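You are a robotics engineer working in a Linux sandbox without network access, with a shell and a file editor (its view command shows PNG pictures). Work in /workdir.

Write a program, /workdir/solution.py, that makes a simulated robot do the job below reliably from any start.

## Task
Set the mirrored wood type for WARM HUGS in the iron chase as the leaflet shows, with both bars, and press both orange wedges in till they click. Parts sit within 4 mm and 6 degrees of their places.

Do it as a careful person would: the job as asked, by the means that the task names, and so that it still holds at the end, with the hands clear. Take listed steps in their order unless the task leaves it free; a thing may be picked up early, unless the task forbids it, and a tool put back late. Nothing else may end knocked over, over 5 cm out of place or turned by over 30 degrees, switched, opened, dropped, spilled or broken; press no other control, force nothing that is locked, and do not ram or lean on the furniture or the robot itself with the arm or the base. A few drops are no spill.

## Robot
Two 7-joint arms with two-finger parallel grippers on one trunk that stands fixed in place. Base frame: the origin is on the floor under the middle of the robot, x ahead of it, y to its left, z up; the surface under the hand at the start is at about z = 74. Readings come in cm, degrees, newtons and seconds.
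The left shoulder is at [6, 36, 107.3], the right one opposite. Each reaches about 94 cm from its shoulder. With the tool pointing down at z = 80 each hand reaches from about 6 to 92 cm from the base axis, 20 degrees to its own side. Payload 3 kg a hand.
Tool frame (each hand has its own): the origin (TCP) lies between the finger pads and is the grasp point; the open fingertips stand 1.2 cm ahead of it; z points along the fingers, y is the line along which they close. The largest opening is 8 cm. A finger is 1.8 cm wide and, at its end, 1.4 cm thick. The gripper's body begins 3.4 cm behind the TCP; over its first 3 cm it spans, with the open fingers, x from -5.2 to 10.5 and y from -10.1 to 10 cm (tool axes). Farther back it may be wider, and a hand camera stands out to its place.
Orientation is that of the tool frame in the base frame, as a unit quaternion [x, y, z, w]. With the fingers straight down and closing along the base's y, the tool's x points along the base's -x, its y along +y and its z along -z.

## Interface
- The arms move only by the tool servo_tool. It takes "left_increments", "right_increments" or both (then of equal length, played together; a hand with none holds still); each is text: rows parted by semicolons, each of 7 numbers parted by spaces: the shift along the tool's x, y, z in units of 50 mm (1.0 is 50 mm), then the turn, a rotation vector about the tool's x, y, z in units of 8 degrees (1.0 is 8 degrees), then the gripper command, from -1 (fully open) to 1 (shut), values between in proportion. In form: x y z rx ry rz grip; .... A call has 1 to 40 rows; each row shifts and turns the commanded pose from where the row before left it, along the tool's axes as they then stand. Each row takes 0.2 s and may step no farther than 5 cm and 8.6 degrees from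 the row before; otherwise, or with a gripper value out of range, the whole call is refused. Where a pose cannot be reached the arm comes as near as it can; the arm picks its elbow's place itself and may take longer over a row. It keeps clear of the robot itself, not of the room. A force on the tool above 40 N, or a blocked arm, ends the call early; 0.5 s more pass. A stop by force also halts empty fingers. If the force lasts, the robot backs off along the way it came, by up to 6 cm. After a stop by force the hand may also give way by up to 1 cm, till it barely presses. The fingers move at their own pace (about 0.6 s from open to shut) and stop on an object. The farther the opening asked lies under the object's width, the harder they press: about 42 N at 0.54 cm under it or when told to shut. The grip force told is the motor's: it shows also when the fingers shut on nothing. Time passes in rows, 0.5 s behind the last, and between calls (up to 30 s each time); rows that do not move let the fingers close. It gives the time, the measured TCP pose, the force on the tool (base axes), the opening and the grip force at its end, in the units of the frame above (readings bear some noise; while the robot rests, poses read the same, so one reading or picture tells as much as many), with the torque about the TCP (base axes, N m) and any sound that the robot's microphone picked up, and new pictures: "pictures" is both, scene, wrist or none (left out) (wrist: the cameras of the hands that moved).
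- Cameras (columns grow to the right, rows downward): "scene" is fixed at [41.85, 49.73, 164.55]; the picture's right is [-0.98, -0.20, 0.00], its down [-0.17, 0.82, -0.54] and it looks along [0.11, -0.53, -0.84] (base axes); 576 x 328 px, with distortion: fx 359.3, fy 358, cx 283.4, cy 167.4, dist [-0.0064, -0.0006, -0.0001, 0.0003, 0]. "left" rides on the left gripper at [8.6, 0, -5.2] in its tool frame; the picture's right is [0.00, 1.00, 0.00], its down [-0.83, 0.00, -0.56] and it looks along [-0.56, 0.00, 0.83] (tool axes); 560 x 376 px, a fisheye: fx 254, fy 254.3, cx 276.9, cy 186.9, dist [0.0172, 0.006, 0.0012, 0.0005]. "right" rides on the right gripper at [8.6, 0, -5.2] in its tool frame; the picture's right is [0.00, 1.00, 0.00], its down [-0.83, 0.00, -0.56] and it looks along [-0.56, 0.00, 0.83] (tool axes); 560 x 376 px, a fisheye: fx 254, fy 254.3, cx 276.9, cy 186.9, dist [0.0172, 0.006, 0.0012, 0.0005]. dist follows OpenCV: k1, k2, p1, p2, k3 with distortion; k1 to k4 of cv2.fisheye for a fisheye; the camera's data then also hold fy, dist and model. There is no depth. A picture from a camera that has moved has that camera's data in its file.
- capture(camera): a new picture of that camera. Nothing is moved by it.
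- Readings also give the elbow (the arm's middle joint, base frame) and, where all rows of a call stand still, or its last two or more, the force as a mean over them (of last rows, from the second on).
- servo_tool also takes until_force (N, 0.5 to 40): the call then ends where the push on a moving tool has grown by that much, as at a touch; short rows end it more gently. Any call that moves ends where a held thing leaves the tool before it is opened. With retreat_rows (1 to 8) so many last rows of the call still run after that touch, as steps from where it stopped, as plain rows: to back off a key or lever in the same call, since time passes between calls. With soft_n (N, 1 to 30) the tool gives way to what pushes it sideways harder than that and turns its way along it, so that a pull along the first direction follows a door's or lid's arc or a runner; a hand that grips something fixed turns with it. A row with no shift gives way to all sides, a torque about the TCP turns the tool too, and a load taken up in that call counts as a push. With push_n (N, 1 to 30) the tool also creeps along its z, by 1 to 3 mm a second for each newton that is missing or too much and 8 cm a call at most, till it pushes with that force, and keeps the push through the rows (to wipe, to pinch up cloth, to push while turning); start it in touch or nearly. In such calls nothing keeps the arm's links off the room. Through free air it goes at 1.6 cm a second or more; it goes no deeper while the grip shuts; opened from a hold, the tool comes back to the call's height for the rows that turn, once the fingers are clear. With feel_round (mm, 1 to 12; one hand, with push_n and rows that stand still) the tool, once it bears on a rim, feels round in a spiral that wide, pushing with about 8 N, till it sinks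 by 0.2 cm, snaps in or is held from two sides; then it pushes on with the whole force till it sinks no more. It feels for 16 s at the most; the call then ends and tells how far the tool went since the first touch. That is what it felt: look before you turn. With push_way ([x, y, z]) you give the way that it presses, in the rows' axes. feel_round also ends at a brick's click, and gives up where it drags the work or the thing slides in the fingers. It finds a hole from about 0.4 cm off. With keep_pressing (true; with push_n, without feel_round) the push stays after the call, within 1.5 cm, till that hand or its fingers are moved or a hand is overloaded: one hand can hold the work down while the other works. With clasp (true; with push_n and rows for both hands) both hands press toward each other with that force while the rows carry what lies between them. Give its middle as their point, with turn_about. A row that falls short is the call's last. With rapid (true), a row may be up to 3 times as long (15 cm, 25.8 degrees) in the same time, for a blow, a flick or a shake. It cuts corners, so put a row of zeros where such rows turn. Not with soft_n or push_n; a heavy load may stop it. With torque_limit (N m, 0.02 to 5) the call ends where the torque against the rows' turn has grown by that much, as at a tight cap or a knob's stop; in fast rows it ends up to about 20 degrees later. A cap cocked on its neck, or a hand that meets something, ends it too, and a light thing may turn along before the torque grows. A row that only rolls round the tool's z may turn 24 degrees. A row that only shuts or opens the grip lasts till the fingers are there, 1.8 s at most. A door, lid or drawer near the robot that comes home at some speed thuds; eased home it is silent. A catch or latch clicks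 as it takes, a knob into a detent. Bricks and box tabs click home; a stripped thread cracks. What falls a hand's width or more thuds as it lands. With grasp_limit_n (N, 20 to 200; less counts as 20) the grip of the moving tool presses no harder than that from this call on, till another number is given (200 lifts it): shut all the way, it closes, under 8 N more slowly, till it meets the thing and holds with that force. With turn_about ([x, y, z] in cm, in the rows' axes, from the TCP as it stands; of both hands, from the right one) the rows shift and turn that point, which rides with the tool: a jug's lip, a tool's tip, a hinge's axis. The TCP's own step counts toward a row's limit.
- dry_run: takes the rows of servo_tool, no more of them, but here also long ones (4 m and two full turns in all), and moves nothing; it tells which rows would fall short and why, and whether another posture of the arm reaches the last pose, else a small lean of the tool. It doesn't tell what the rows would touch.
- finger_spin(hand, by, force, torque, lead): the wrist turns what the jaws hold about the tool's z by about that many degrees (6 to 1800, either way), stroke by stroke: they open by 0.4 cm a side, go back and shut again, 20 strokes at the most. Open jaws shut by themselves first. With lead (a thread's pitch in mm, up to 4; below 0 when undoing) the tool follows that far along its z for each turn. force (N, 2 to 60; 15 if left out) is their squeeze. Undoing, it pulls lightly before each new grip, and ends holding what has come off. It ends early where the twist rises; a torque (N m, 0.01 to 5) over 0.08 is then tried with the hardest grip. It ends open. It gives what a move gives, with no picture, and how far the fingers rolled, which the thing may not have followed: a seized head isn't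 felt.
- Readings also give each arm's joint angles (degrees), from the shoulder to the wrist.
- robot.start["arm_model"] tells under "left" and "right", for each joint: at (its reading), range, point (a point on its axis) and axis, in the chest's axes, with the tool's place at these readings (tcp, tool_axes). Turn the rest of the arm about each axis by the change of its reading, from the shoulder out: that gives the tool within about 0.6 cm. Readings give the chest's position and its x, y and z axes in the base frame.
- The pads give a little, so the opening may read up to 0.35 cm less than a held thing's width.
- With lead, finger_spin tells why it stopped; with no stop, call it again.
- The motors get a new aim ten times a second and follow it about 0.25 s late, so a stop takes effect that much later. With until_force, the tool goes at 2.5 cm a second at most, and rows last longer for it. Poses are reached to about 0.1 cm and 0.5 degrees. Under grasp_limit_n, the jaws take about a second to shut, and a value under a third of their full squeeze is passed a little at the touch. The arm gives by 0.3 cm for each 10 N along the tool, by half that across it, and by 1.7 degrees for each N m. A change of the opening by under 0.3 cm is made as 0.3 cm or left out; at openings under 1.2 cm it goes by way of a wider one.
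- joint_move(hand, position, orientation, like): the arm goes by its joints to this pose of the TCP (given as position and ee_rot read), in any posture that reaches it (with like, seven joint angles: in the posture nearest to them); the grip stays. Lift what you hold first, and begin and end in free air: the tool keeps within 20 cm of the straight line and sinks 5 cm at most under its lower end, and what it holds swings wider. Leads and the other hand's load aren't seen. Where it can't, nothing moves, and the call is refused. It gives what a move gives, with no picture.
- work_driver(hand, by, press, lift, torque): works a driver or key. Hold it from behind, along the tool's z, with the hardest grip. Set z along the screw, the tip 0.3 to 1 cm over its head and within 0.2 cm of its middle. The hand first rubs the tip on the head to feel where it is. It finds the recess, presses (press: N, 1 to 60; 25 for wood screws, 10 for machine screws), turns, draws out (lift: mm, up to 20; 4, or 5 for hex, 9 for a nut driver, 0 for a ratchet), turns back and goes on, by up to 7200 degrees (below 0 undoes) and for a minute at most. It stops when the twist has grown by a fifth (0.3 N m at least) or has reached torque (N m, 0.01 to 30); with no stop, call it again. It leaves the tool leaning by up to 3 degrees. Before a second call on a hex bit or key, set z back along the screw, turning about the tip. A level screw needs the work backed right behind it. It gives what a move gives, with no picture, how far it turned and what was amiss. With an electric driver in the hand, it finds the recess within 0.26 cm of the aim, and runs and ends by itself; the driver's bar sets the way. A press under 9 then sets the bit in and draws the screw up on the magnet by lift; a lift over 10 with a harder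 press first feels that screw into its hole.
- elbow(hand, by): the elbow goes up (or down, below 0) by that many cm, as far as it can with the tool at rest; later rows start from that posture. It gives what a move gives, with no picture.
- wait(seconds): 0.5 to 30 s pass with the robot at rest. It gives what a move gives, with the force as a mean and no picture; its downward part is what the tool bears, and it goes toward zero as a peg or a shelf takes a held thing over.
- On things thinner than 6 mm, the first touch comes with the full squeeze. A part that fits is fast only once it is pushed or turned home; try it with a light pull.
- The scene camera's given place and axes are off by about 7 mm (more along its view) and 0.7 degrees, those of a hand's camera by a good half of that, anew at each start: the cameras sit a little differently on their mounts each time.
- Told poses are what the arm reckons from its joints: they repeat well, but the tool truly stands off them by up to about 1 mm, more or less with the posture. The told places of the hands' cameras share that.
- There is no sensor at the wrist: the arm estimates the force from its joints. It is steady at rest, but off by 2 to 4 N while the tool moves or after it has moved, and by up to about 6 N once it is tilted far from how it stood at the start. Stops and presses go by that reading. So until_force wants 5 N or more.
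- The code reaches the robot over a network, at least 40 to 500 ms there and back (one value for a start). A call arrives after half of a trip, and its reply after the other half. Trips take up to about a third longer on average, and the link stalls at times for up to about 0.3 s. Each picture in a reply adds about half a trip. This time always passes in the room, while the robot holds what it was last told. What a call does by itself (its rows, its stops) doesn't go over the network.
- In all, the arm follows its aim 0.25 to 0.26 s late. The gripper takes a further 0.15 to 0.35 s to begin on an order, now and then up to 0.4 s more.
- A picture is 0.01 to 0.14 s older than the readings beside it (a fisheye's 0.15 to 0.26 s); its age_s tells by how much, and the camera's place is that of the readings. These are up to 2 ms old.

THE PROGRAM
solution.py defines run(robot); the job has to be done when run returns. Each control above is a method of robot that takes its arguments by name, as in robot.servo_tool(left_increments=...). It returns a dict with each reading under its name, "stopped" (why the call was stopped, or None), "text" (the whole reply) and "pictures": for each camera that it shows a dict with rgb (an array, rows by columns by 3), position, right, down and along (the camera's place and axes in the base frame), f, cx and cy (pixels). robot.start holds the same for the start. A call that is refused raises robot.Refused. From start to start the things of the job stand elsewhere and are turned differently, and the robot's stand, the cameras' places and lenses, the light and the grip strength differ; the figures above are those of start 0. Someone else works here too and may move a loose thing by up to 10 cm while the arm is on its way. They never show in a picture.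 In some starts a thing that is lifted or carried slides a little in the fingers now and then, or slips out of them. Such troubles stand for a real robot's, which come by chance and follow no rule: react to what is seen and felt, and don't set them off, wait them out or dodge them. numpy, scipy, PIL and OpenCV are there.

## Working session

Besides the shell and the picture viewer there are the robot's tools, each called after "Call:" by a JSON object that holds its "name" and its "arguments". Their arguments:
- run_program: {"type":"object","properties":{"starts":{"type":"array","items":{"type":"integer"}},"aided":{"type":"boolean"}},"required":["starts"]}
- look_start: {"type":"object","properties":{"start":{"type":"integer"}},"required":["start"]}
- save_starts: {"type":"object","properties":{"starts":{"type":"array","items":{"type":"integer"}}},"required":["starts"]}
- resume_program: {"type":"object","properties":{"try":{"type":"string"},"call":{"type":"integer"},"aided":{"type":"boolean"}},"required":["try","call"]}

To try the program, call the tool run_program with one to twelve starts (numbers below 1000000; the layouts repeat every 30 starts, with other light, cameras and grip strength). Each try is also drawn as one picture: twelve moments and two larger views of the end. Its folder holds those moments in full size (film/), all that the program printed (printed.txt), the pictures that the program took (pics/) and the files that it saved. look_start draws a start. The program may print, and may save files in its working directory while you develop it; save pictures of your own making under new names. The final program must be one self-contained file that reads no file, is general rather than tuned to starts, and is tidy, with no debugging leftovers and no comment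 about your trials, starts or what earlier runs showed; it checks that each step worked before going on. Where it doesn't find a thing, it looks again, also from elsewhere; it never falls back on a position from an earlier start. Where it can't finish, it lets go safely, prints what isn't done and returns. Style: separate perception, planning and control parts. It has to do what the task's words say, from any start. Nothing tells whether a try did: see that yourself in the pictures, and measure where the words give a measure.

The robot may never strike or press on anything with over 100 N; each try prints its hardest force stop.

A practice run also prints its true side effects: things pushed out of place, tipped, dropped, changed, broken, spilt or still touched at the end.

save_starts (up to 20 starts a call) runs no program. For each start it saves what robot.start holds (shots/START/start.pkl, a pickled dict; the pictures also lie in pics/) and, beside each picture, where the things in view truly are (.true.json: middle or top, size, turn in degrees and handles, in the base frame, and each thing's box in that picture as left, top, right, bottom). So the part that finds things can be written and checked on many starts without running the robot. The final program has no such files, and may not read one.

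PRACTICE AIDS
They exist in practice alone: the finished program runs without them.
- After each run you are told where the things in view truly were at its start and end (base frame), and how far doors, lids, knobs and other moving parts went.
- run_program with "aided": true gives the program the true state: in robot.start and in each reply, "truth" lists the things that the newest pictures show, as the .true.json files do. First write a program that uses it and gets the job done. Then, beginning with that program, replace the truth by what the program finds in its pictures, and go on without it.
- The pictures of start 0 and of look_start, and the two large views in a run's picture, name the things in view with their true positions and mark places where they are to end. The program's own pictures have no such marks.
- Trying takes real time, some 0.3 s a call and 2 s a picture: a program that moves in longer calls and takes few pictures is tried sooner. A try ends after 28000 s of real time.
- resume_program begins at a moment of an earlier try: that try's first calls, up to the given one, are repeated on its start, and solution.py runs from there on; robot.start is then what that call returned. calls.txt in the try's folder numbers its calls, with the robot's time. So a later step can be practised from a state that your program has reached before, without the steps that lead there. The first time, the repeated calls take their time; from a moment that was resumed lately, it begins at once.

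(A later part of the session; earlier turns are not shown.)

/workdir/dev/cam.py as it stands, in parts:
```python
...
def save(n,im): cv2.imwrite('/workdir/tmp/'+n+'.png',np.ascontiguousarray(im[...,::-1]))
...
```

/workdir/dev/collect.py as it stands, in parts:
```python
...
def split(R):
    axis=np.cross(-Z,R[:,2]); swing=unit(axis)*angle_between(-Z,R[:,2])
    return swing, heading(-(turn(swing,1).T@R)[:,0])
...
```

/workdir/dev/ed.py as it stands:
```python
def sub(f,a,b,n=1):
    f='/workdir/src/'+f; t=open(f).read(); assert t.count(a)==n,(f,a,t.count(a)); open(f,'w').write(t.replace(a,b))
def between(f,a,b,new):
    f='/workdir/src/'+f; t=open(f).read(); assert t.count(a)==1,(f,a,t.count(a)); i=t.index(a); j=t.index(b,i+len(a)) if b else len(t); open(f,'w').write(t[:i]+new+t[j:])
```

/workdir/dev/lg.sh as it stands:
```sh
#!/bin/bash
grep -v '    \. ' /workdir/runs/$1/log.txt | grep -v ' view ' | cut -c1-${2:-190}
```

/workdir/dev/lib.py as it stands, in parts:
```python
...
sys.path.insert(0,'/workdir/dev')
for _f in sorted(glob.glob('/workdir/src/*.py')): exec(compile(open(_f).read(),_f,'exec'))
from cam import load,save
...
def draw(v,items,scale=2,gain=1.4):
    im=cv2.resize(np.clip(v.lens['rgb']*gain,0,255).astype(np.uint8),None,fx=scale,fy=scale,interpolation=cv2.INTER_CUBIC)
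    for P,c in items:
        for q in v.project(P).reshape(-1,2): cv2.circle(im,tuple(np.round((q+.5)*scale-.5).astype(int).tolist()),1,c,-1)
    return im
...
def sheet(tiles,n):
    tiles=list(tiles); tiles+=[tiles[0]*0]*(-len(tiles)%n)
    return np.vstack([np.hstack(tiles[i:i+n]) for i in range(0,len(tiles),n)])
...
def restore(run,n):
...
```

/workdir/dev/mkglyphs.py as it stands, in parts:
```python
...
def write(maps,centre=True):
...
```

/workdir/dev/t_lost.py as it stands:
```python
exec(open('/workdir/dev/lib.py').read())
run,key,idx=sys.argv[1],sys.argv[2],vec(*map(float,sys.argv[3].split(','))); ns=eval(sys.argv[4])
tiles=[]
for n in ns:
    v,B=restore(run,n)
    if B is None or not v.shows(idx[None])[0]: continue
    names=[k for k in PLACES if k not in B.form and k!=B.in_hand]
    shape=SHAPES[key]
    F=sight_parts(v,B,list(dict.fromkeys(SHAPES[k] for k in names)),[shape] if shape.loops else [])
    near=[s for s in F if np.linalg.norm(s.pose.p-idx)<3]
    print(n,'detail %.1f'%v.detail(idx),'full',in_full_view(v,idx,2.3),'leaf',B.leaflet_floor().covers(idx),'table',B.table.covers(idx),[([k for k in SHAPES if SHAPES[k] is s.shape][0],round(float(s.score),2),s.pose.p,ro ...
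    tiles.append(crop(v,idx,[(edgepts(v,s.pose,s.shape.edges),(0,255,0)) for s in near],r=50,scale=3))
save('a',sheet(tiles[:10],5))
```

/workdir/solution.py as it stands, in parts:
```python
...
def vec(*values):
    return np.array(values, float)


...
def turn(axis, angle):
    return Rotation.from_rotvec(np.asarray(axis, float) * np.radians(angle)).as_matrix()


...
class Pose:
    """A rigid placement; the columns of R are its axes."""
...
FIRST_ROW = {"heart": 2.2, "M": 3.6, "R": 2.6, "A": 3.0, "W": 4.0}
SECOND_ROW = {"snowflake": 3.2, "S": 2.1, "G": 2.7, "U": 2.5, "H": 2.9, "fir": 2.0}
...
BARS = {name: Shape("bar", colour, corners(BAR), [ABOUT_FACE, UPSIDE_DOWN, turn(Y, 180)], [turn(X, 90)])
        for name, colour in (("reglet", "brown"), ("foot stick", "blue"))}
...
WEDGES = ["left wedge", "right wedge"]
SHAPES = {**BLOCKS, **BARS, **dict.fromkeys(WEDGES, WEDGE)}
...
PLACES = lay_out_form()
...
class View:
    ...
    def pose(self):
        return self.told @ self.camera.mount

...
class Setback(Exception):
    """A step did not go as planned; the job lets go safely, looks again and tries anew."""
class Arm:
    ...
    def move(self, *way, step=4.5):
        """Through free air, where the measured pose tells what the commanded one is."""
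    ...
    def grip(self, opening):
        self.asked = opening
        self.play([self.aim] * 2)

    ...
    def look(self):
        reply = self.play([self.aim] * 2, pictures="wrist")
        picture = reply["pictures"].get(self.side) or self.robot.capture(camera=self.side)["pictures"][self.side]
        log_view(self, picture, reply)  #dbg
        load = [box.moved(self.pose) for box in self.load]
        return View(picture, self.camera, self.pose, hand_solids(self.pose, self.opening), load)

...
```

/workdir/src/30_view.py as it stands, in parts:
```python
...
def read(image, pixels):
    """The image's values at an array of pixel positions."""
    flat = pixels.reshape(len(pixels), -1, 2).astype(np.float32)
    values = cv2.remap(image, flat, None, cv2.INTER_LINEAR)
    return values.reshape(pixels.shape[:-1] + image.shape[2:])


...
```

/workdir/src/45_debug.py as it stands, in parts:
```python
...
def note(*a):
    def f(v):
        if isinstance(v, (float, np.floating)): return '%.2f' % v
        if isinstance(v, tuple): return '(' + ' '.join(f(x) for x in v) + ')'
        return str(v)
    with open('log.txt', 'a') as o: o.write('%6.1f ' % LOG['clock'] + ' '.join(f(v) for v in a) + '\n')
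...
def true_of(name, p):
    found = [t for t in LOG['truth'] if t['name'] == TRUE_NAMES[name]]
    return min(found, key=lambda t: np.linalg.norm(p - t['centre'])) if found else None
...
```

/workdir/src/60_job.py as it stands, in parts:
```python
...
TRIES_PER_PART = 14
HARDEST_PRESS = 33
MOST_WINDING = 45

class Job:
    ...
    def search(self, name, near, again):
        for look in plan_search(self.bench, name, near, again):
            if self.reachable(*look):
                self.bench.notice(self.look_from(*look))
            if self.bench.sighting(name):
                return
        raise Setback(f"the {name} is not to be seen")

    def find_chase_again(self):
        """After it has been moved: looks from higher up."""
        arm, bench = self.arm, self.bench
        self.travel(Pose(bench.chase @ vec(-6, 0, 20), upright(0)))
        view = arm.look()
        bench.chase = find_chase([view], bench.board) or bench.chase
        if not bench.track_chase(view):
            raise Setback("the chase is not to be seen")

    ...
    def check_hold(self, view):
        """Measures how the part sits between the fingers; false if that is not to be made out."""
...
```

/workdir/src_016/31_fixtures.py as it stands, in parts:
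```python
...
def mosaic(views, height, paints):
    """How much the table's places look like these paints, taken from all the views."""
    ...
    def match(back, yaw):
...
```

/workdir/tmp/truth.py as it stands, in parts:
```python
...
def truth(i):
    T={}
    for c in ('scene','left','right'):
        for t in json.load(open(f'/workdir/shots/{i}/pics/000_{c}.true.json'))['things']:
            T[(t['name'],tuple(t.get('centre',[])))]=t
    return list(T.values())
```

```bash
cd /workdir && for s in 33 36 38 47 43 34; do echo == $s; grep -B4 -A0 'SETBACK.*left the tool' runs/017_start$s/log.txt | cut -c1-135 | grep -v '^--' | awk '{ if ($2==".") print; else print substr($0,1,40)}' | sed 's/J .*E [-0-9\/]*//' ; done | head -70
```

```text
== 33
 147.0    . l [54.63 37.81 79.19] [-0.01  0.05  0.01] 0.3 F [1.6 1.1 0.2] w 5.40     
 148.8    . l [54.63 37.81 76.99] [ 0.02  0.05 -0.02] 0.3 F [ 1.2  1.1 -0.2] w 5.40  8   
 149.9    . l [54.63 37.81 76.99] [ 0.03  0.05 -0.04] 0.3 F [ 1.2  1.2 -0.2] w 3.51     
 151.1    . l [54.63 37.81 80.98] [ 0.01  0.07 -0.04] 0.3 F [0.4 1.9 0. ] w 2.74   stopped in row 3 (left hand): th
 151.1 SETBACK M stopped in row 3 (left 
 321.3    . r [ 68.7  -11.28  77.08] [ 0.06 -0.05  0.  ] 0.4 F [-0.7 -0.5 -0.3] w 5.40  8   
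 322.5    . r [ 68.7  -11.28  77.08] [ 0.07 -0.05  0.01] 0.3 F [-0.6 -0.7 -0.3] w 3.51     
 323.6    . r [ 68.7  -11.28  80.98] [ 0.12 -0.09  0.01] 0.4 F [-0.5  0.1 -3.6] w 3.51     
 324.7    . r [68.78 -2.91 80.98] [ 0.01 -6.7  -0.05] 95.7 F [ 1.9 -0.8 -1.9] w 2.74   stopped in row 4 (right han
 324.7 SETBACK W stopped in row 4 (right
 376.8    . l [50.48 25.86 76.83] [-0.06  0.04 -0.02] 0.2 F [1.5 0.1 1.2] w 3.00  8   
 377.9    . l [50.48 25.86 76.83] [-0.05  0.04 -0.01] 0.2 F [1.4 0.1 1.2] w 1.15     
 379.0    . l [50.48 25.86 80.98] [-0.07 -0.01 -0.02] 0.2 F [1.2 1.3 0.4] w 1.15     
 381.1    . l [66.22  3.64 80.98] [-6.17  8.69 -0.11] 16.0 F [ 0.4  0.9 -0.6] w 0.30   stopped in row 8 (left hand):
 381.1 SETBACK reglet stopped in row 8 (
 627.8    . l [78.17 38.62 79.43] [-0.02 -0.16 -0.08] 0.4 F [1.2 1.6 0.2] w 5.40     
 629.6    . l [78.17 38.62 77.23] [-0.08 -0.09  0.04] 0.4 F [-0.1  3.2  1.6] w 5.40  8   
 630.7    . l [78.17 38.62 77.23] [-0.07 -0.1   0.06] 0.4 F [-0.1  3.3  1.6] w 3.51     
 631.8    . l [78.17 38.62 80.98] [-0.07 -0.04  0.05] 0.3 F [-0.6  2.3 -0.4] w 2.74   stopped in row 3 (left hand):
 631.8 SETBACK H stopped in row 3 (left 
 867.9    . r [ 60.82 -13.39  78.49] [ 0.07 -0.    0.02] 0.1 F [-0.5 -0.2  0.2] w 5.40     
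 869.7    . r [ 60.82 -13.39  76.29] [0.07 0.07 0.02] 0.2 F [-0.8  0.6 -0.3] w 5.40  8   
 870.8    . r [ 60.82 -13.39  76.29] [0.07 0.06 0.01] 0.1 F [-0.7  0.3 -0.6] w 3.51     
 872.1    . r [ 60.82 -13.39  80.98] [-0.01 -0.04  0.01] 0.1 F [ 0.3  0.6 -0.5] w 2.74   stopped in row 4 (right h
 872.1 SETBACK right wedge stopped in ro
== 36
 325.2    . r [ 71.7  -12.25  79.11] [-0.03  0.02  0.05] 0.4 F [-0.1  2.2  0.5] w 5.80     
 327.1    . r [ 71.7  -12.25  76.91] [-0.01 -0.01  0.05] 0.4 F [-0.9  0.9  1.2] w 5.80  8   
 329.4    . r [ 71.7  -12.25  76.91] [-0.   -0.    0.07] 0.4 F [-0.9  0.9  1.2] w 3.91     
 330.9    . r [ 71.7  -12.25  80.92] [ 0.02 -0.03  0.01] 0.3 F [-0.9  2.3 -1.8] w 3.17   stopped in row 3 (right han
 330.9 SETBACK W stopped in row 3 (right
== 38
 294.3    . r [ 79.32 -24.75  79.02] [-0.07 -0.06  0.  ] 0.3 F [ 2.1 -1.3 -1.7] w 5.40     
 296.9    . r [ 79.32 -24.75  76.82] [-0.05 -0.08  0.04] 0.2 F [ 0.7 -0.1 -0.5] w 5.40  8   
 298.8    . r [ 79.32 -24.75  76.82] [-0.01  0.   -0.07] 0.2 F [ 0.1 -1.2 -1.4] w 3.55     
 299.9    . r [ 79.32 -24.75  81.02] [-0.03 -0.01  0.05] 0.2 F [ 0.2  0.4 -0.8] w 2.55   stopped in row 3 (right hand
 299.9 SETBACK W stopped in row 3 (right
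== 47
 288.7    . r [ 81.74 -20.78  78.54] [-0.01  0.07 -0.01] 0.3 F [ 1.2 -0.4 -0.1] w 5.41     
 290.6    . r [ 81.74 -20.78  76.34] [0.   0.06 0.02] 0.3 F [-0.4 -0.4 -0.4] w 5.41  8   
 292.6    . r [ 81.74 -20.78  76.34] [0.01 0.05 0.03] 0.3 F [-0.4 -0.5  0. ] w 3.53     
 294.3    . r [ 81.74 -20.78  80.99] [0.07 0.05 0.05] 0.3 F [-0.1 -1.9 -0.7] w 2.54   stopped in row 4 (right hand)
 294.3 SETBACK W stopped in row 4 (right
== 43
 313.8    . l [61.06 24.43 76.83] [0.04 0.01 0.  ] 0.3 F [-0.2  1.  -0.5] w 3.01  8   
 315.0    . l [61.06 24.43 76.83] [0.04 0.02 0.  ] 0.3 F [-0.2  0.9 -0.5] w 1.12     
 316.2    . l [61.06 24.43 80.98] [-0.04 -0.03 -0.  ] 0.3 F [-0.1  1.3 -1.8] w 1.12     
 319.1    . l [66.21  3.51 80.98] [ 0.02  0.36 -0.06] 1.5 F [ 0.9  1.3 -1.9] w 0.38   stopped in row 12 (left hand): 
 319.1 SETBACK reglet stopped in row 12 
 716.1    . l [49.01  1.04 79.02] [ 0.   -0.07 -0.06] 0.2 F [1.1 1.  0.1] w 3.04     
 718.0    . l [49.01  1.04 76.82] [ 0.02 -0.05 -0.02] 0.2 F [1.7 1.4 1.3] w 3.04  8   
 719.2    . l [49.01  1.04 76.82] [ 0.02 -0.04 -0.03] 0.2 F [1.7 1.4 1.2] w 1.12     
 720.5    . l [49.01  1.04 80.98] [ 0.   -0.05  0.08] 0.2 F [-0.2  1.2 -1.1] w 0.45   stopped in row 3 (left hand): 
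 720.5 SETBACK foot stick stopped in row
== 34
 714.1 view 76 left
 714.1 HOLD left wedge 0.93 [ 0.06 -0.  
 718.9    . l [43.7   6.98 78.7 ] [-0.05  0.02  0.  ] 0.4 F [ 1.  -2.2  0.3] w 3.51     
 721.4    . l [43.7   6.98 76.15] [0.15 0.03 1.2 ] 0.3 F [ 0.1 -2.3 -0.5] w 2.82  6 stopped in row 8 (left hand): th
 721.4 SETBACK left wedge stopped in row
```

```bash
cd /workdir && cat > dev/sum.py <<'EOF'
import glob,re,sys
for f in sorted(glob.glob(f'/workdir/runs/{sys.argv[1]}/log.txt')):
    L=open(f).read().split('\n'); out=[]
    for l in L:
        m=re.match(r'\s*([\d.]+) PICK (.*?) (left|right) (set|move|tip|roll)',l)
        if m: out.append(m[2].replace(' wedge','w').replace('snowflake','snow').replace('foot stick','stick')+{'set':'','move':'~','tip':'^','roll':'@'}[m[4]])
        if 'SETBACK' in l: out.append('!'+l.split()[0].split('.')[0]+('drop' if 'left the tool' in l or 'slipped' in l else '<'+' '.join(l.split()[-4:])+'>'))
        if re.search('SIGHT .* none',l): out.append('?')
        if 'REFUSED' in l: out.append('REFUSED')
        if 'PRESSED' in l: out.append('P%d'%float(re.search(r'\[(.*?)\]',l)[1].split()[2]))
    E=[abs(int(m)) for l in L for m in re.findall(r' E (-?\d+)/',l)]; J=[abs(int(m)) for l in L for m in re.findall(r' J -?\d+/-?\d+/(-?\d+)',l)]
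    F=max(sum(float(x)**2 for x in m.split())**.5 for l in L if 'snap' not in l for m in re.findall(r' F \[(.*?)\]',l))
    print(f.split('/')[-2][4:],'E%d J%d F%d'%(max(E),max(J),F),' '.join(out))
EOF
python dev/sum.py '017*'
```

```text
start33 E46 J127 F20 heart M~ !151drop M~ M R A~ A W~ W !324drop W reglet !381drop reglet@ reglet snow S G~ G U~ U H !631drop H~ H fir stick leftw~ leftw^ leftw rightw~ rightw~ rightw~ !872drop rightw^ rightw P14 P20
start34 E42 J70 F15 heart M R~ R A~ A W reglet ? snow S G~ G U H fir stick leftw~ !721drop leftw~ leftw^ leftw rightw~ rightw^ rightw P18 P15
start36 E38 J71 F16 heart M R~ R A~ A W~ !330drop W~ W reglet snow S G U H fir stick leftw~ leftw^ leftw~ leftw^ leftw !836<at its place yet> leftw~ leftw rightw~ rightw^ rightw P14 P16
start38 E42 J64 F17 heart~ heart M~ M R A W~ !299drop W~ W reglet snow S G U~ U H fir stick leftw~ leftw^ leftw rightw~ rightw^ rightw P18 P14
start40 E43 J78 F15 heart~ heart M R A W reglet !304<something at the reglet> reglet snow ? S~ S G U~ U H fir stick leftw~ leftw^ leftw rightw^ rightw P15 P15
start42 E42 J79 F12 heart~ heart M~ M R A W reglet snow S G U H fir~ fir stick leftw~ leftw^ leftw rightw~ rightw^ rightw P10 P13
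start43 E41 J132 F20 heart~ heart M R A W reglet !319drop ? reglet@ reglet snow S~ S G~ G U~ U H fir~ fir stick !720drop stick leftw~ leftw~ leftw^ leftw ? rightw~ rightw^ rightw P20 P20
start44 E40 J118 F21 heart ? M R~ R A~ A W reglet~ reglet snow S G~ G U~ U H fir stick leftw~ leftw^ leftw rightw~ rightw^ rightw P21 P12
start45 E40 J86 F19 heart M R~ R A W ? reglet snow S G U H fir stick leftw~ leftw^ leftw rightw~ rightw^ rightw P17 P20
start47 E40 J80 F14 heart M R A~ A W~ !294drop W~ W reglet snow S G U H fir~ fir stick leftw~ leftw~ leftw^ leftw rightw^ rightw P15 P13
start48 E45 J92 F15 heart M R A W~ W reglet snow~ snow S G U H fir stick leftw~ leftw^ leftw rightw~ rightw^ rightw P14 P13
start49 E45 J63 F18 heart~ heart M R~ R A W !318<badly in the fingers> W reglet snow S G U~ U H fir~ fir~ fir stick leftw~ leftw^ leftw rightw^ rightw P15 P19
```

```bash
cd /workdir && cp -r src src_017 && python - <<'EOF'
exec(open('/workdir/dev/lib.py').read())
v,B=restore('016_start11',47)
for t in v.truth[:]:
    if 'reglet' in t['name'] or 'wedge' in t['name']: print(t)
EOF
grep -v '   \. ' runs/017_start43/log.txt | cut -c1-170 | awk '/PICK reglet left set/{f=1} f{print; n++} n>16{exit}'
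```

```text
{'name': 'brown reglet bar', 'centre': [71.8, 11.5, 76.5], 'size': [15.4, 1.2, 1.7], 'yaw': 90.0, 'tilt': 5, 'foot_top_z': [75.0, 78.0]}
{'name': 'orange quoin wedge', 'centre': [60.1, 10.2, 75.3], 'size': [3.6, 1.4, 2.0], 'yaw': 27.0, 'tilt': 90, 'foot_top_z': [74.6, 76.0]}
{'name': 'orange quoin wedge', 'centre': [46.6, 4.0, 74.7], 'size': [3.6, 1.4, 2.0], 'yaw': 79.0, 'tilt': 72, 'foot_top_z': [73.7, 75.7]}
 309.4 PICK reglet left set [61.06 24.43 76.83] ([ 0.  0. -0.] -0.59) 0.18
 319.1 SETBACK reglet stopped in row 12 (left hand): the held thing left the tool; the commanded pose is now the measured one
 330.3 view 45 right
 330.3 SIGHT reglet none
 339.3 view 46 left
 344.2 view 47 left
 344.2 SIGHT reglet 0.76 13.33 [64.04  6.87 76.33] 91.94 90.35 vs truth [ 0.04 -0.03 -0.07] yaw -0.1 tilt 90/90 [0.76, 0.49]
 344.2 PICK reglet left roll [63.85 12.54 77.93] ([ 5.47  0.53 -0.  ] -88.04) 0.00
 354.8 view 48 left
 354.8 HOLD reglet 0.62 [-0.08  0.03  0.  ] [0.07 0.8  0.11] vs truth [-0.01 -0.03 -0.16] yaw -0.7 tilt 135/44
 375.3 view 49 right
 375.3 HOLD reglet 0.89 [-0.03  0.02 -0.  ] [-0.02  0.12  0.54] vs truth [-0.01 -0.06 -0.03] yaw -0.7 tilt 0/1
 394.8 view 50 right
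 394.8 SIGHT reglet 0.97 14.63 [52.76 -6.94 75.42] 149.06 0.02 vs truth [-0.04 -0.14  0.02] yaw -0.9 tilt 0/0 [0.97, 0.27]
 394.8 PICK reglet right set [52.76 -6.94 76.82] ([-0.01 -0.01  0.  ] 149.06) 0.71
 405.5 view 51 right
 405.5 HOLD reglet 0.73 [0.05 0.01 0.01] [ 0.1  -0.24  0.18] vs truth [ 0.02 -0.13 -0.05] yaw -0.5 tilt 1/0
```

```bash
cd /workdir && cat >> src/45_debug.py <<'EOF'
DRILL = {'on': DRILL_ON, 'plan': None}
def drill(job, name):
    """Dev only: lets a part fall over the chase to practise the recovery."""
    arm, bench = job.arm, job.bench
    if not DRILL['on']: return
    if DRILL['plan'] is None:
        rng = DRILL['rng'] = np.random.default_rng(int(arm.robot.start['pictures']['left']['rgb'].astype(int).sum()) + DRILL['on'])
        DRILL['plan'] = [rng.choice(list(FIRST_ROW)[1:]), *rng.choice(list(SECOND_ROW), 2, replace=False), rng.choice(WEDGES)] + ['reglet'] * (rng.random() < 0.5) + ['foot stick'] * (rng.random() < 0.7)
        DRILL['plan'] = [str(n) for n in DRILL['plan'] if DRILL_KINDS is None or SHAPES[str(n)].kind in DRILL_KINDS]
    if name not in DRILL['plan']: return
    DRILL['plan'].remove(name); rng = DRILL['rng']
    shift = vec(*rng.uniform(-3, 3, 2), 0) * (rng.random() < 0.7)
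    if name in BARS: shift *= (1, 2, 1)
    arm.move(Pose(arm.aim.p + shift, turn(Z, rng.uniform(-15, 15) * bool(shift.any())) @ arm.aim.R))
    width, arm.held_width = arm.held_width, None
    arm.grip(width + 0.7); arm.grip(width - 0.8)
    arm.look()
    t = true_of(name, arm.pose.p)
    note('DROP', name, shift, t and (np.round(t['centre'] - bench.chase @ PLACES[name].p, 1), t['yaw'], t['tilt']))
    raise Setback('DRILL')
EOF
cat > dev/build.py <<'EOF'
import glob,sys
final='final' in sys.argv
drill=[a for a in sys.argv if a.startswith('drill=')]
kinds=[a for a in sys.argv if a.startswith('kinds=')]
t=''.join(open(f).read() for f in sorted(glob.glob('/workdir/src/*.py')) if not (final and 'debug' in f))
if final: t=''.join(l for l in t.splitlines(True) if '#dbg' not in l)
t=t.replace('DRILL_ON',drill[0][6:] if drill else '0').replace('DRILL_KINDS',repr(kinds[0][6:].split(',')) if kinds else 'KINDS_NONE').replace('KINDS_NONE is None','True').replace('KINDS_NONE','()')
t=t.replace("'] is None or SHAPES","'] == 0 or SHAPES")
compile(t,'solution','exec'); open('/workdir/solution.py','w').write(t); print(len(t.splitlines()),'lines')
EOF
sed -i "s|^for _f in sorted|DRILL_ON=0; DRILL_KINDS=None\nfor _f in sorted|" dev/lib.py
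python - <<'EOF'
exec(open('/workdir/dev/ed.py').read())
sub('60_job.py','''            view = arm.look()
            if not self.check_hold(view)''','''            drill(self, name)  #dbg
            view = arm.look()
            if not self.check_hold(view)''')
sub('60_job.py','''HARDEST_PRESS = 33
''','''TRIES_PER_PART = 9 if DRILL['on'] else TRIES_PER_PART  #dbg
HARDEST_PRESS = 33
''')
t=open('/workdir/dev/sum.py').read().replace("        if 'REFUSED'","        if ' DROP ' in l: out.append('\\n     DROP'+l.split('DROP')[1])\n        if 'REFUSED'"); open('/workdir/dev/sum.py','w').write(t)
EOF
python dev/build.py final && cp solution.py solution_017_final.py && python dev/build.py drill=1
```

```text
2094 lines
2176 lines
```

Call:
{"name": "run_program", "arguments": {"starts": [50,51,53,54,56,57], "aided": true}}

```text
start 50: the program ran to its end; ended at 1320 s after 840 calls; force stops 0; side effects: none; picture: runs/018_start50/film.png
truly, at the start (base frame, cm): letter w block middle [67.8, -22.1, 75.8], turned 49.0 degrees; letter a block middle [58.9, 37.6, 75.8], turned -17.0 degrees; letter r block middle [52.1, 24.7, 75.8], turned 129.0 degrees; letter m block middle [46.8, 34.9, 75.8], turned 85.0 degrees; heart block middle [62.1, -4.6, 75.8], turned -41.0 degrees; brown reglet bar middle [34.8, 27.5, 75.4], turned 56.0 degrees; fir block middle [43.9, -22.1, 75.8], turned 101.0 degrees; letter h block middle [39.9, 39.5, 75.8], turned 165.0 degrees; letter u block middle [70.2, -16.4, 75.5], turned 71.0 degrees; letter g block middle [68.9, 33.1, 75.6], turned 3.0 degrees; letter s block middle [56.2, -16.0, 75.8], turned -13.0 degrees; snowflake block middle [46.1, 26.7, 75.8], turned -44.0 degrees; blue foot stick middle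 [39.3, -8.0, 75.4], turned -23.0 degrees; orange quoin wedge middle [44.5, 6.0, 75.3], turned -73.0 degrees; orange quoin wedge middle [34.9, 11.7, 75.3], turned -6.0 degrees; letterpress leaflet middle [83.3, 12.1, 87.3], turned -88.0 degrees
truly, at the end (base frame, cm): letter w block middle [59.2, 2.4, 76.2], turned -90.0 degrees; letter a block middle [59.2, 5.9, 76.2], turned -90.0 degrees; letter r block middle [59.2, 8.7, 76.2], turned -90.0 degrees; letter m block middle [59.2, 11.8, 76.2], turned -90.0 degrees; heart block middle [59.2, 14.7, 76.2], turned -90.0 degrees; brown reglet bar middle [56.8, 8.0, 75.8], turned 90.0 degrees; fir block middle [54.5, 1.4, 76.2], turned -90.0 degrees; letter h block middle [54.4, 3.8, 76.2], turned 90.0 degrees; letter u block middle [54.4, 6.5, 76.2], turned -90.0 degrees; letter g block middle [54.4, 9.1, 76.2], turned -90.0 degrees; letter s block middle [54.4, 11.5, 76.2], turned -90.0 degrees; snowflake block middle [54.4, 14.2, 76.2], turned -90.0 degrees; blue foot stick middle [52.0, 8.0, 75.8], turned -90.0 degrees; orange quoin wedge middle [50.6, 3.8, 76.0], turned 90.0 degrees; orange quoin wedge middle [50.6, 12.2, 76.0], turned 91.0 degrees; green project board middle [50.8, 8.0, 74.3], turned -90.0 degrees
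A: DRILL
W: the W does not go in
S: the S does not go in
U: DRILL
H: DRILL
foot stick: DRILL
right wedge: DRILL
right wedge: there is no way to take the right wedge
right wedge: there is no way to take the right wedge
The form is set and locked.

start 51: the program ran to its end; ended at 1083 s after 570 calls; force stops 0; side effects: none; picture: runs/018_start51/film.png
truly, at the start (base frame, cm): letter w block middle [66.3, -15.0, 75.8], turned -7.0 degrees; letter a block middle [65.9, 31.1, 75.8], turned -8.0 degrees; letter r block middle [58.9, -22.9, 75.8], turned -16.0 degrees; letter m block middle [43.9, 15.4, 75.8], turned -107.0 degrees; heart block middle [70.3, 14.7, 75.8], turned -46.0 degrees; brown reglet bar middle [46.9, 3.2, 75.4], turned 81.0 degrees; fir block middle [37.5, -8.8, 75.6], turned -42.0 degrees; letter h block middle [40.4, 4.7, 75.8], turned 20.0 degrees; letter u block middle [74.5, -30.3, 75.5], turned -159.0 degrees; letter g block middle [72.7, 27.4, 75.8], turned -110.0 degrees; letter s block middle [61.6, -34.7, 75.8], turned -49.0 degrees; snowflake block middle [56.4, 33.6, 75.8], turned -34.0 degrees; blue foot stick middle [44.7, -19.3, 75.4], turned 96.0 degrees; orange quoin wedge middle [43.6, 29.3, 75.3], turned 126.0 degrees; orange quoin wedge middle [69.3, -38.8, 75.0], turned -20.0 degrees; iron chase middle [60.3, -2.0, 75.4], turned -90.0 degrees
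truly, at the end (base frame, cm): letter w block middle [64.0, -7.6, 76.2], turned -90.0 degrees; letter a block middle [64.1, -4.1, 76.2], turned -90.0 degrees; letter r block middle [64.1, -1.3, 76.2], turned -90.0 degrees; letter m block middle [64.1, 1.8, 76.2], turned -90.0 degrees; heart block middle [64.1, 4.7, 76.2], turned -90.0 degrees; brown reglet bar middle [61.7, -2.0, 75.8], turned 90.0 degrees; fir block middle [59.2, -8.6, 76.2], turned -91.0 degrees; letter h block middle [59.2, -6.1, 76.2], turned 90.0 degrees; letter u block middle [59.2, -3.4, 76.2], turned -90.0 degrees; letter g block middle [59.2, -0.8, 76.2], turned -90.0 degrees; letter s block middle [59.3, 1.6, 76.2], turned -90.0 degrees; snowflake block middle [59.3, 4.3, 76.2], turned 90.0 degrees; blue foot stick middle [55.7, -5.7, 76.8], turned 82.0 degrees; orange quoin wedge middle [43.6, 29.3, 75.3], turned 126.0 degrees; orange quoin wedge middle [69.3, -38.9, 75.0], turned -19.0 degrees
A: DRILL
reglet: DRILL
snowflake: DRILL
G: DRILL
foot stick: DRILL
foot stick: there is no way to take the foot stick
foot stick: there is no way to take the foot stick
foot stick: there is no way to take the foot stick
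foot stick: there is no way to take the foot stick
foot stick: the fingers missed the foot stick
foot stick: there is no way to take the foot stick
foot stick: there is no way to take the foot stick
foot stick: there is no way to take the foot stick
Stopped: the foot stick could not be set
Not done: the foot stick is not set; the left wedge is not set; the right wedge is not set; the wedges have not both clicked

start 53: the program ran to its end; ended at 444 s after 271 calls; force stops 0; side effects: none; picture: runs/018_start53/film.png
truly, at the start (base frame, cm): letter w block middle [71.7, -11.8, 75.8], turned 19.0 degrees; letter a block middle [69.4, 40.8, 75.8], turned 177.0 degrees; letter r block middle [53.0, -13.8, 75.8], turned -32.0 degrees; letter m block middle [51.7, 36.4, 75.8], turned -157.0 degrees; heart block middle [70.2, 27.4, 75.8], turned -34.0 degrees; brown reglet bar middle [41.5, 41.3, 75.4], turned 128.0 degrees; fir block middle [37.0, 8.7, 75.5], turned 132.0 degrees; letter h block middle [56.3, 48.8, 75.8], turned 61.0 degrees; letter u block middle [62.7, -11.7, 75.8], turned 120.0 degrees; letter g block middle [65.1, 33.4, 75.8], turned -158.0 degrees; letter s block middle [61.8, -20.5, 75.8], turned 24.0 degrees; snowflake block middle [60.2, -4.9, 75.8], turned -133.0 degrees; blue foot stick middle [46.1, -5.4, 75.4], turned -2.0 degrees; orange quoin wedge middle [41.4, 18.5, 75.3], turned -100.0 degrees; orange quoin wedge middle [40.6, -8.9, 75.3], turned -176.0 degrees; iron chase middle [60.3, 13.0, 75.4], turned -90.0 degrees
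truly, at the end (base frame, cm): letter w block middle [64.1, 7.5, 76.2], turned -90.0 degrees; letter a block middle [64.1, 11.0, 76.2], turned -90.0 degrees; letter r block middle [64.1, 13.8, 76.2], turned -90.0 degrees; letter m block middle [64.1, 16.9, 76.2], turned -90.0 degrees; heart block middle [64.1, 19.8, 76.2], turned -90.0 degrees; brown reglet bar middle [60.4, 13.1, 75.6], turned 82.0 degrees; fir block middle [37.0, 8.7, 75.5], turned 132.0 degrees; letter h block middle [56.3, 48.8, 75.8], turned 61.0 degrees; letter u block middle [62.7, -11.7, 75.8], turned 120.0 degrees; letter g block middle [65.1, 33.4, 75.8], turned -158.0 degrees; letter s block middle [61.8, -20.5, 75.8], turned 24.0 degrees; snowflake block middle [60.2, -4.9, 75.8], turned -133.0 degrees; blue foot stick middle [46.1, -5.4, 75.4], turned -2.0 degrees; orange quoin wedge middle [41.4, 18.5, 75.3], turned -100.0 degrees; orange quoin wedge middle [40.6, -8.9, 75.3], turned -176.0 degrees; green project board middle [55.8, 13.0, 74.3], turned -90.0 degrees
W: DRILL
reglet: DRILL
reglet: there is no way to take the reglet
reglet: there is no way to take the reglet
reglet: there is no way to take the reglet
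reglet: there is no way to take the reglet
reglet: there is no way to take the reglet
reglet: the fingers missed the reglet
reglet: there is no way to take the reglet
reglet: there is no way to take the reglet
Stopped: the reglet could not be set
Not done: the reglet is not set; the snowflake is not set; the S is not set; the G is not set; the U is not set; the H is not set; the fir is not set; the foot stick is not set; the left wedge is not set; the right wedge is not set; the wedges have not both clicked

start 54: the program ran to its end; ended at 949 s after 611 calls; force stops 0; side effects: none; picture: runs/018_start54/film.png
truly, at the start (base frame, cm): letter w block middle [62.2, -20.7, 75.8], turned -34.0 degrees; letter a block middle [57.8, 41.1, 75.8], turned 21.0 degrees; letter r block middle [55.5, -26.3, 75.8], turned 101.0 degrees; letter m block middle [43.0, 32.3, 75.8], turned 106.0 degrees; heart block middle [53.6, 35.6, 75.8], turned -57.0 degrees; brown reglet bar middle [33.8, 12.8, 75.4], turned 98.0 degrees; fir block middle [35.1, -2.8, 75.8], turned -93.0 degrees; letter h block middle [36.6, 39.4, 75.8], turned 110.0 degrees; letter u block middle [55.4, -9.2, 75.8], turned -135.0 degrees; letter g block middle [61.1, 30.9, 75.8], turned -65.0 degrees; letter s block middle [61.0, 5.3, 75.8], turned -173.0 degrees; snowflake block middle [29.0, 6.9, 75.8], turned -172.0 degrees; blue foot stick middle [41.2, -27.4, 75.4], turned -28.0 degrees; orange quoin wedge middle [47.9, 43.1, 75.3], turned 64.0 degrees; orange quoin wedge middle [34.9, -14.8, 75.3], turned -65.0 degrees; letterpress leaflet middle [77.3, 10.1, 87.3], turned -84.0 degrees
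truly, at the end (base frame, cm): letter w block middle [54.1, 2.4, 76.2], turned -90.0 degrees; letter a block middle [54.1, 5.9, 76.2], turned -90.0 degrees; letter r block middle [54.1, 8.7, 76.2], turned -90.0 degrees; letter m block middle [54.1, 11.8, 76.2], turned -90.0 degrees; heart block middle [54.1, 14.7, 76.2], turned -90.0 degrees; brown reglet bar middle [51.7, 8.0, 75.8], turned 90.0 degrees; fir block middle [49.3, 1.3, 76.2], turned -90.0 degrees; letter h block middle [49.3, 3.9, 76.2], turned 90.0 degrees; letter u block middle [49.3, 6.6, 76.2], turned -90.0 degrees; letter g block middle [49.3, 9.2, 76.2], turned -90.0 degrees; letter s block middle [49.3, 11.6, 76.2], turned -90.0 degrees; snowflake block middle [49.3, 14.2, 76.2], turned -90.0 degrees; blue foot stick middle [46.9, 8.1, 75.8], turned -90.0 degrees; orange quoin wedge middle [45.5, 12.2, 76.0], turned 90.0 degrees; orange quoin wedge middle [45.5, 3.8, 76.0], turned -90.0 degrees; green project board middle [45.8, 8.0, 74.3], turned -90.0 degrees
A: DRILL
reglet: the fingers missed the reglet
reglet: DRILL
snowflake: DRILL
U: DRILL
foot stick: DRILL
foot stick: there is no way to take the foot stick
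right wedge: DRILL
The form is set and locked.

start 56: the program ran to its end; ended at 1097 s after 641 calls; force stops 0; side effects: none; picture: runs/018_start56/film.png
truly, at the start (base frame, cm): letter w block middle [71.1, -10.5, 75.8], turned -63.0 degrees; letter a block middle [71.2, 31.9, 75.8], turned 86.0 degrees; letter r block middle [46.7, -36.0, 75.8], turned 87.0 degrees; letter m block middle [41.2, 26.8, 75.8], turned 108.0 degrees; heart block middle [66.3, 13.0, 75.8], turned -98.0 degrees; brown reglet bar middle [55.5, 24.2, 75.4], turned -31.0 degrees; fir block middle [56.5, -34.5, 75.8], turned 9.0 degrees; letter h block middle [40.8, 16.5, 75.8], turned -85.0 degrees; letter u block middle [65.4, -30.1, 75.8], turned 104.0 degrees; letter g block middle [84.1, 26.6, 75.2], turned -67.0 degrees; letter s block middle [70.1, -35.1, 75.8], turned -80.0 degrees; snowflake block middle [41.2, 5.3, 75.8], turned 105.0 degrees; blue foot stick middle [44.2, -10.8, 75.4], turned 6.0 degrees; orange quoin wedge middle [46.6, -5.0, 75.3], turned -71.0 degrees; orange quoin wedge middle [42.8, -17.4, 75.3], turned 147.0 degrees; iron chase middle [60.3, -2.0, 75.4], turned -90.0 degrees
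truly, at the end (base frame, cm): letter w block middle [71.1, -10.5, 75.8], turned -63.0 degrees; letter a block middle [71.2, 31.9, 75.8], turned 86.0 degrees; letter r block middle [46.7, -36.0, 75.8], turned 87.0 degrees; letter m block middle [64.0, 1.8, 76.2], turned -90.0 degrees; heart block middle [63.9, 4.7, 76.2], turned -90.0 degrees; brown reglet bar middle [55.5, 24.2, 75.4], turned -31.0 degrees; fir block middle [56.5, -34.5, 75.8], turned 9.0 degrees; letter h block middle [40.8, 16.5, 75.8], turned -85.0 degrees; letter u block middle [65.4, -30.1, 75.8], turned 104.0 degrees; letter g block middle [84.1, 26.6, 75.2], turned -67.0 degrees; letter s block middle [70.1, -35.1, 75.8], turned -80.0 degrees; snowflake block middle [41.2, 5.3, 75.8], turned 105.0 degrees; blue foot stick middle [44.2, -10.8, 75.4], turned 6.0 degrees; orange quoin wedge middle [46.6, -5.0, 75.3], turned -71.0 degrees; orange quoin wedge middle [42.8, -17.4, 75.3], turned 147.0 degrees
R: the R is not to be seen
R: the R is not to be seen
R: the R is not to be seen
R: the R is not to be seen
R: the R is not to be seen
R: the R is not to be seen
R: the R is not to be seen
R: the R is not to be seen
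R: the R is not to be seen
Stopped: the R could not be set
Not done: the R is not set; the A is not set; the W is not set; the reglet is not set; the snowflake is not set; the S is not set; the G is not set; the U is not set; the H is not set; the fir is not set; the foot stick is not set; the left wedge is not set; the right wedge is not set; the wedges have not both clicked

start 57: the program ran to its end; ended at 1191 s after 681 calls; force stops 0; side effects: none; picture: runs/018_start57/film.png
truly, at the start (base frame, cm): letter w block middle [72.6, -25.5, 75.8], turned -175.0 degrees; letter a block middle [78.6, 33.1, 75.7], turned 110.0 degrees; letter r block middle [64.8, -13.0, 75.8], turned -150.0 degrees; letter m block middle [42.4, 13.8, 75.6], turned -72.0 degrees; heart block middle [74.6, 22.5, 75.8], turned -28.0 degrees; brown reglet bar middle [49.9, 22.1, 75.4], turned 14.0 degrees; fir block middle [49.6, 0.9, 75.8], turned 9.0 degrees; letter h block middle [61.6, 39.9, 75.8], turned -62.0 degrees; letter u block middle [75.8, 12.1, 75.8], turned -149.0 degrees; letter g block middle [72.7, 32.0, 75.8], turned 97.0 degrees; letter s block middle [71.1, -14.2, 75.8], turned 15.0 degrees; snowflake block middle [50.9, 33.5, 75.8], turned 12.0 degrees; blue foot stick middle [54.0, -9.9, 75.4], turned 121.0 degrees; orange quoin wedge middle [54.9, 39.1, 75.3], turned 54.0 degrees; orange quoin wedge middle [58.8, -22.5, 75.3], turned -137.0 degrees; iron chase middle [65.3, 8.0, 75.4], turned -90.0 degrees
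truly, at the end (base frame, cm): letter w block middle [69.1, 2.3, 76.2], turned -90.0 degrees; letter a block middle [69.0, 6.0, 76.2], turned -90.0 degrees; letter r block middle [69.0, 8.8, 76.2], turned -90.0 degrees; letter m block middle [69.0, 11.9, 76.2], turned -90.0 degrees; heart block middle [69.0, 14.8, 76.2], turned -90.0 degrees; brown reglet bar middle [75.1, 3.5, 75.2], turned 94.0 degrees; fir block middle [49.6, 0.9, 75.8], turned 9.0 degrees; letter h block middle [61.6, 39.9, 75.8], turned -62.0 degrees; letter u block middle [76.3, 12.5, 75.8], turned -152.0 degrees; letter g block middle [72.7, 32.0, 75.8], turned 97.0 degrees; letter s block middle [71.1, -14.2, 75.8], turned 15.0 degrees; snowflake block middle [50.9, 33.5, 75.8], turned 12.0 degrees; blue foot stick middle [54.0, -9.9, 75.4], turned 121.0 degrees; orange quoin wedge middle [54.9, 39.1, 75.3], turned 54.0 degrees; orange quoin wedge middle [58.8, -22.5, 75.3], turned -137.0 degrees
A: DRILL
reglet: DRILL
reglet: there is no way to take the reglet
reglet: the reglet is not to be made out
reglet: the reglet is not to be seen
reglet: the reglet is not to be made out
reglet: the fingers missed the reglet
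reglet: there is no way to take the reglet
reglet: the fingers missed the reglet
reglet: there is no way to take the reglet
Stopped: the reglet could not be set
Not done: the reglet is not set; the snowflake is not set; the S is not set; the G is not set; the U is not set; the H is not set; the fir is not set; the foot stick is not set; the left wedge is not set; the right wedge is not set; the wedges have not both clicked
```

```bash
cd /workdir && python dev/sum.py '018*'; dev/lg.sh 018_start56 | sed -n '1,6p' | cut -c1-420; python dev/t_lost.py 018_start56 R 46.7,-36,75.8 'range(19,70)' | head -12 | cut -c1-200
```

```text
start50 E44 J92 F22 heart M R~ R A 
     DROP A [-0. -0.  0.] ([-0.2 -0.2  0.2] -88.00 0) !245<245.2 SETBACK A DRILL> W~ W !320<does not go in> W reglet snow S !479<does not go in> S G~ G U~ ? U 
     DROP U [-0.79  0.86  0.  ] ([-0.3 -1.6  0.2] 97.00 90) !643<643.9 SETBACK U DRILL> U~ ? U~ ? U~ U^ U H 
     DROP H [-0. -0.  0.] ([-0.3 -0.5  0.2] 94.00 0) !837<837.7 SETBACK H DRILL> fir stick 
     DROP foot stick [-1.69 -0.76  0.  ] ([-2.4 -1.6  1.2] -83.00 0) !899<SETBACK foot stick DRILL> stick leftw~ leftw^ leftw rightw~ rightw^ rightw 
     DROP right wedge [-0. -0.  0.] ([-0.1  0.5  0.7] 87.00 24) !1091<SETBACK right wedge DRILL> ? !1119<take the right wedge> ? ? !1206<take the right wedge> rightw P23 P21
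start51 E38 J126 F6 heart~ heart M R A 
     DROP A [-2.91 -0.06  0.  ] ([-3.1 -0.3  0.2] -93.00 0) !303<303.7 SETBACK A DRILL> W reglet 
     DROP reglet [0.62 3.7  0.  ] ([-2.4  4.8  0.7] 85.00 89) !409<409.8 SETBACK reglet DRILL> reglet@ reglet snow 
     DROP snowflake [1.02 0.18 0.  ] ([-0.9 -0.6  0.8] -70.00 90) !571<571.5 SETBACK snowflake DRILL> snow~ snow^ snow S G 
     DROP G [-1.95 -2.6   0.  ] ([-2.2 -3.8  0.8] -77.00 25) !744<744.9 SETBACK G DRILL> G~ G U H fir stick 
     DROP foot stick [ 1.17 -3.93  0.  ] ([-1.2 -3.9  0.9] 83.00 50) !949<SETBACK foot stick DRILL> !959<take the foot stick> !974<take the foot stick> !994<take the foot stick> !1003<take the foot stick> stick@ !1018<missed the foot stick> !1026<take the foot stick> !1056<take the foot stick> !1072<take the foot stick>
start53 E49 J37 F7 heart M R A W 
     DROP W [-1.96 -2.99  0.  ] ([-1.6 -5.   0.5] -90.00 34) !270<270.4 SETBACK W DRILL> ? W ? reglet 
     DROP reglet [ 0.56 -0.38  0.  ] ([-1.7  0.1  0.4] 81.00 89) !362<362.9 SETBACK reglet DRILL> !373<to take the reglet> !382<to take the reglet> !390<to take the reglet> !397<to take the reglet> !404<to take the reglet> reglet !420<fingers missed the reglet> !426<to take the reglet> !434<to take the reglet>
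start54 E38 J108 F14 heart M~ M R A 
     DROP A [0. 0. 0.] ([-0.2 -1.3  0.2] -89.00 0) !256<256.2 SETBACK A DRILL> W reglet !321<fingers missed the reglet> ? reglet 
     DROP reglet [-1.07  1.53  0.  ] ([-1.6  2.1  0.7] 90.00 5) !358<358.1 SETBACK reglet DRILL> snow 
     DROP snowflake [-0. -0.  0.] ([ 0.  -0.4  0.2] -90.00 0) !412<412.4 SETBACK snowflake DRILL> S G~ G U 
     DROP U [ 0. -0.  0.] ([-0.1 -0.4  0.2] -90.00 0) !511<511.8 SETBACK U DRILL> H fir stick 
     DROP foot stick [-2.15 -0.78  0.  ] ([-2.7 -1.4  1.2] -90.00 0) !599<SETBACK foot stick DRILL> !610<take the foot stick> stick leftw^ leftw rightw~ rightw^ rightw 
     DROP right wedge [0.59 2.95 0.  ] ([-0.7  3.1  1. ] 77.00 71) !783<SETBACK right wedge DRILL> rightw~ rightw~ rightw^ rightw P12 P15
start56 E41 J41 F5 heart M~ M !328<not to be seen> !421<not to be seen> !518<not to be seen> !610<not to be seen> !707<not to be seen> !803<not to be seen> !898<not to be seen> !992<not to be seen> !1088<not to be seen>
start57 E41 J44 F5 heart M R A~ A 
     DROP A [-1.96  0.46  0.  ] ([-3.3 -1.7  0.5] -175.00 90) !290<290.5 SETBACK A DRILL> A~ A^ A W reglet 
     DROP reglet [ 2.45 -4.95  0.  ] ([ 1.9 -4.3  2.4] 90.00 0) !448<448.2 SETBACK reglet DRILL> !459<to take the reglet> ? ? !603<to be made out> ? !725<not to be seen> ? ? ? !878<to be made out> ? ? reglet@ !1036<fingers missed the reglet> ? !1133<to take the reglet> reglet@ !1163<fingers missed the reglet> !1180<to take the reglet>
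  61.0 calibrated right [60.3  -1.99 75.01] 0.83 [0.2  0.05 0.38] [-0.57 -0.09 -0.1 ]
  93.1 calibrated left [60.17 -2.1  75.01] 0.80 [0.13 0.22 0.05] [-0.05  0.19 -0.06]
 126.6 BENCH [55.75 11.75 74.31] [35.  44.   0.6] [60.17 -2.1  75.01] [('H', 0.88), ('snowflake', 0.85), ('M', 0.86), ('A', 0.84), ('G', 0.81), ('reglet', 0.93), ('heart', 0.92), ('foot stic
 145.2 SIGHT heart 1.00 15.96 [66.16 12.8  75.66] -98.08 0.01 vs truth [-0.14 -0.2  -0.04] yaw -0.1 tilt 0/0 [1.0, 0.78, 0.76]
 145.2 PICK heart left set [66.16 12.8  77.11] ([-0.01 -0.    0.  ] -98.08) 0.02
 156.5 HOLD heart 0.98 [-0.01 -0.09  0.01] [ 0.06  0.19 -0.14] vs truth [-0.07 -0.21 -0.07] yaw 0.0 tilt 0/0
36 detail 4.1 full True leaf False table False [] known []
38 detail 7.5 full True leaf False table False [] known []
44 detail 3.4 full True leaf False table False [] known []
46 detail 6.2 full True leaf False table False [] known []
52 detail 4.7 full True leaf False table False [] known []
54 detail 9.4 full True leaf False table False [] known []
62 detail 7.1 full True leaf False table False [] known []
68 detail 3.8 full True leaf False table False [] known []
69 detail 10.5 full False leaf False table False [] known []
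```

View /workdir/tmp/a.png

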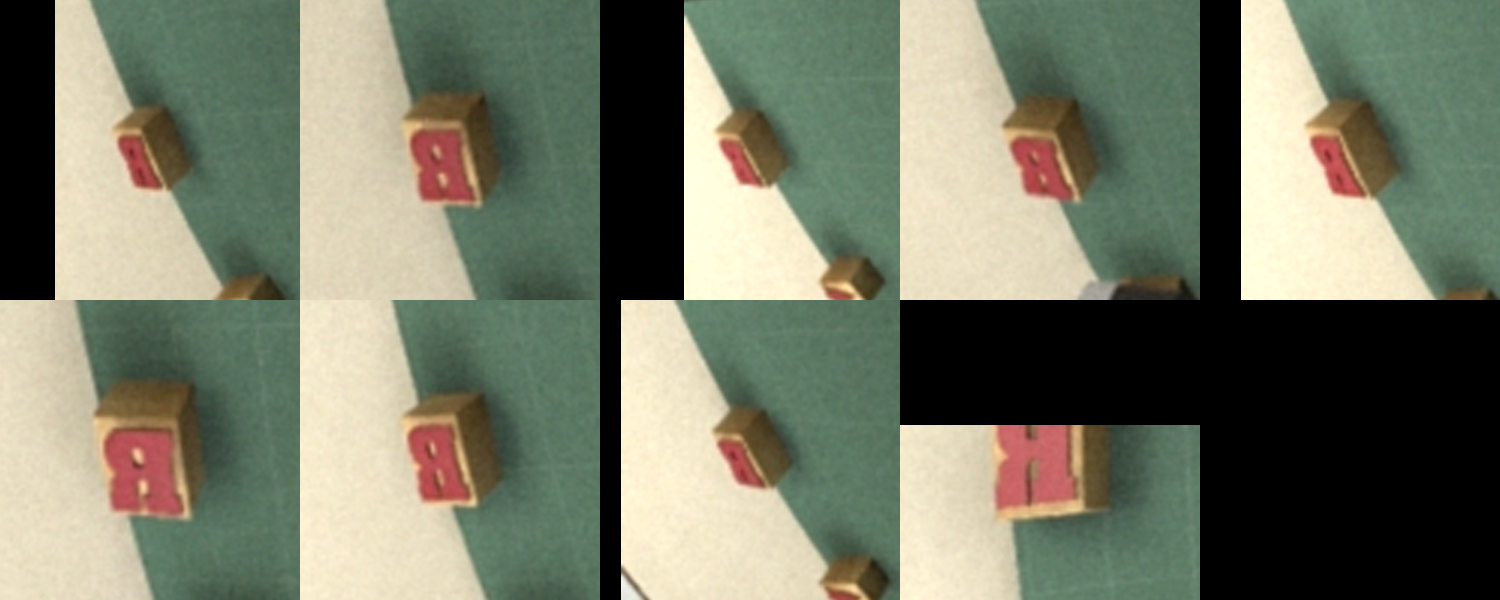

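```bash
cd /workdir && grep -h BENCH runs/01[678]*/log.txt | sed 's/\[(.*//' | cut -c14-90 | awk '{printf "%s%s", $0, (NR%2? "  | ":"\n")}'; cat > dev/t_x.py <<'EOF'
exec(open('/workdir/dev/lib.py').read())
V=[restore('018_start56',n)[0] for n in range(1,27)]
for v in V: v.camera.mount=V[-1].camera.mount if False else v.camera.mount
T=[]
for vs in (V[:4],V[:4]+V[18:26]):
    chart,g=mosaic(vs,74.6,['green']); T.append((np.dstack([g]*3)[::-1,::-1]*255).astype(np.uint8))
T=[cv2.resize(t,(560,376)) for t in T]
save('a',sheet(T+[draw(V[i],[],1,1) for i in (2,3)],2))
EOF
python dev/t_x.py
```

```text
[55.75 -1.75 74.33] [35.  72.   0.6] [60.32 -2.04 75.03]   | [55.75  7.75 74.3 ] [35.  72.   0.6] [60.32  7.94 75.  ] 
[65.75 13.   74.27] [35.  72.5  0.6] [70.37 13.03 74.97]   | [45.75 -2.   74.32] [35.  72.5  0.6] [50.28 -2.02 75.02] 
[60.75  8.25 74.25] [35.  72.   0.6] [65.33  8.02 74.95]   | [65.75  8.   74.4 ] [35.  72.5  0.6] [70.34  8.02 75.1 ] 
[60.75 -2.25 74.26] [35.  72.   0.6] [65.38 -2.04 74.96]   | [55.75  7.75 74.26] [35.  72.   0.6] [60.34  8.01 74.96] 
[60.75  2.75 74.28] [35.  72.   0.6] [65.32  3.02 74.98]   | [55.75  3.   74.26] [35.  72.5  0.6] [60.27  2.97 74.96] 
[55.75 -1.75 74.22] [35.  72.   0.6] [60.28 -2.01 74.92]   | [60.75  8.   74.32] [35.  71.5  0.6] [65.39  8.04 75.02] 
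[55.75 -2.25 74.25] [35.  72.   0.6] [60.4  -1.98 74.95]   | [50.75  3.   74.26] [35.  72.5  0.6] [55.31  2.91 74.96] 
[60.75  3.   74.28] [35.  72.5  0.6] [65.32  2.91 74.98]   | [50.75  8.25 74.33] [35.  72.   0.6] [55.33  8.   75.03] 
[50.75  8.   74.32] [35.  72.5  0.6] [55.31  7.94 75.02]   | [50.75  3.25 74.29] [35.  72.   0.6] [55.3   3.08 74.99] 
[50.75  8.   74.28] [35.  72.5  0.6] [55.25  7.97 74.98]   | [60.75  3.   74.32] [35.  72.5  0.6] [65.33  2.98 75.02] 
[50.75  8.25 74.29] [35.  72.   0.6] [55.14  8.26 74.99]   | [55.75 -2.25 74.27] [35.  72.   0.6] [60.33 -2.01 74.97] 
[55.75 12.75 74.28] [35.  72.   0.6] [60.31 13.04 74.98]   | [45.75  7.75 74.27] [35.  72.   0.6] [50.28  7.98 74.97] 
[55.75 11.75 74.31] [35.  44.   0.6] [60.17 -2.1  75.01]   | [60.75  7.75 74.28] [35.  72.   0.6] [65.31  7.99 74.98] 
```

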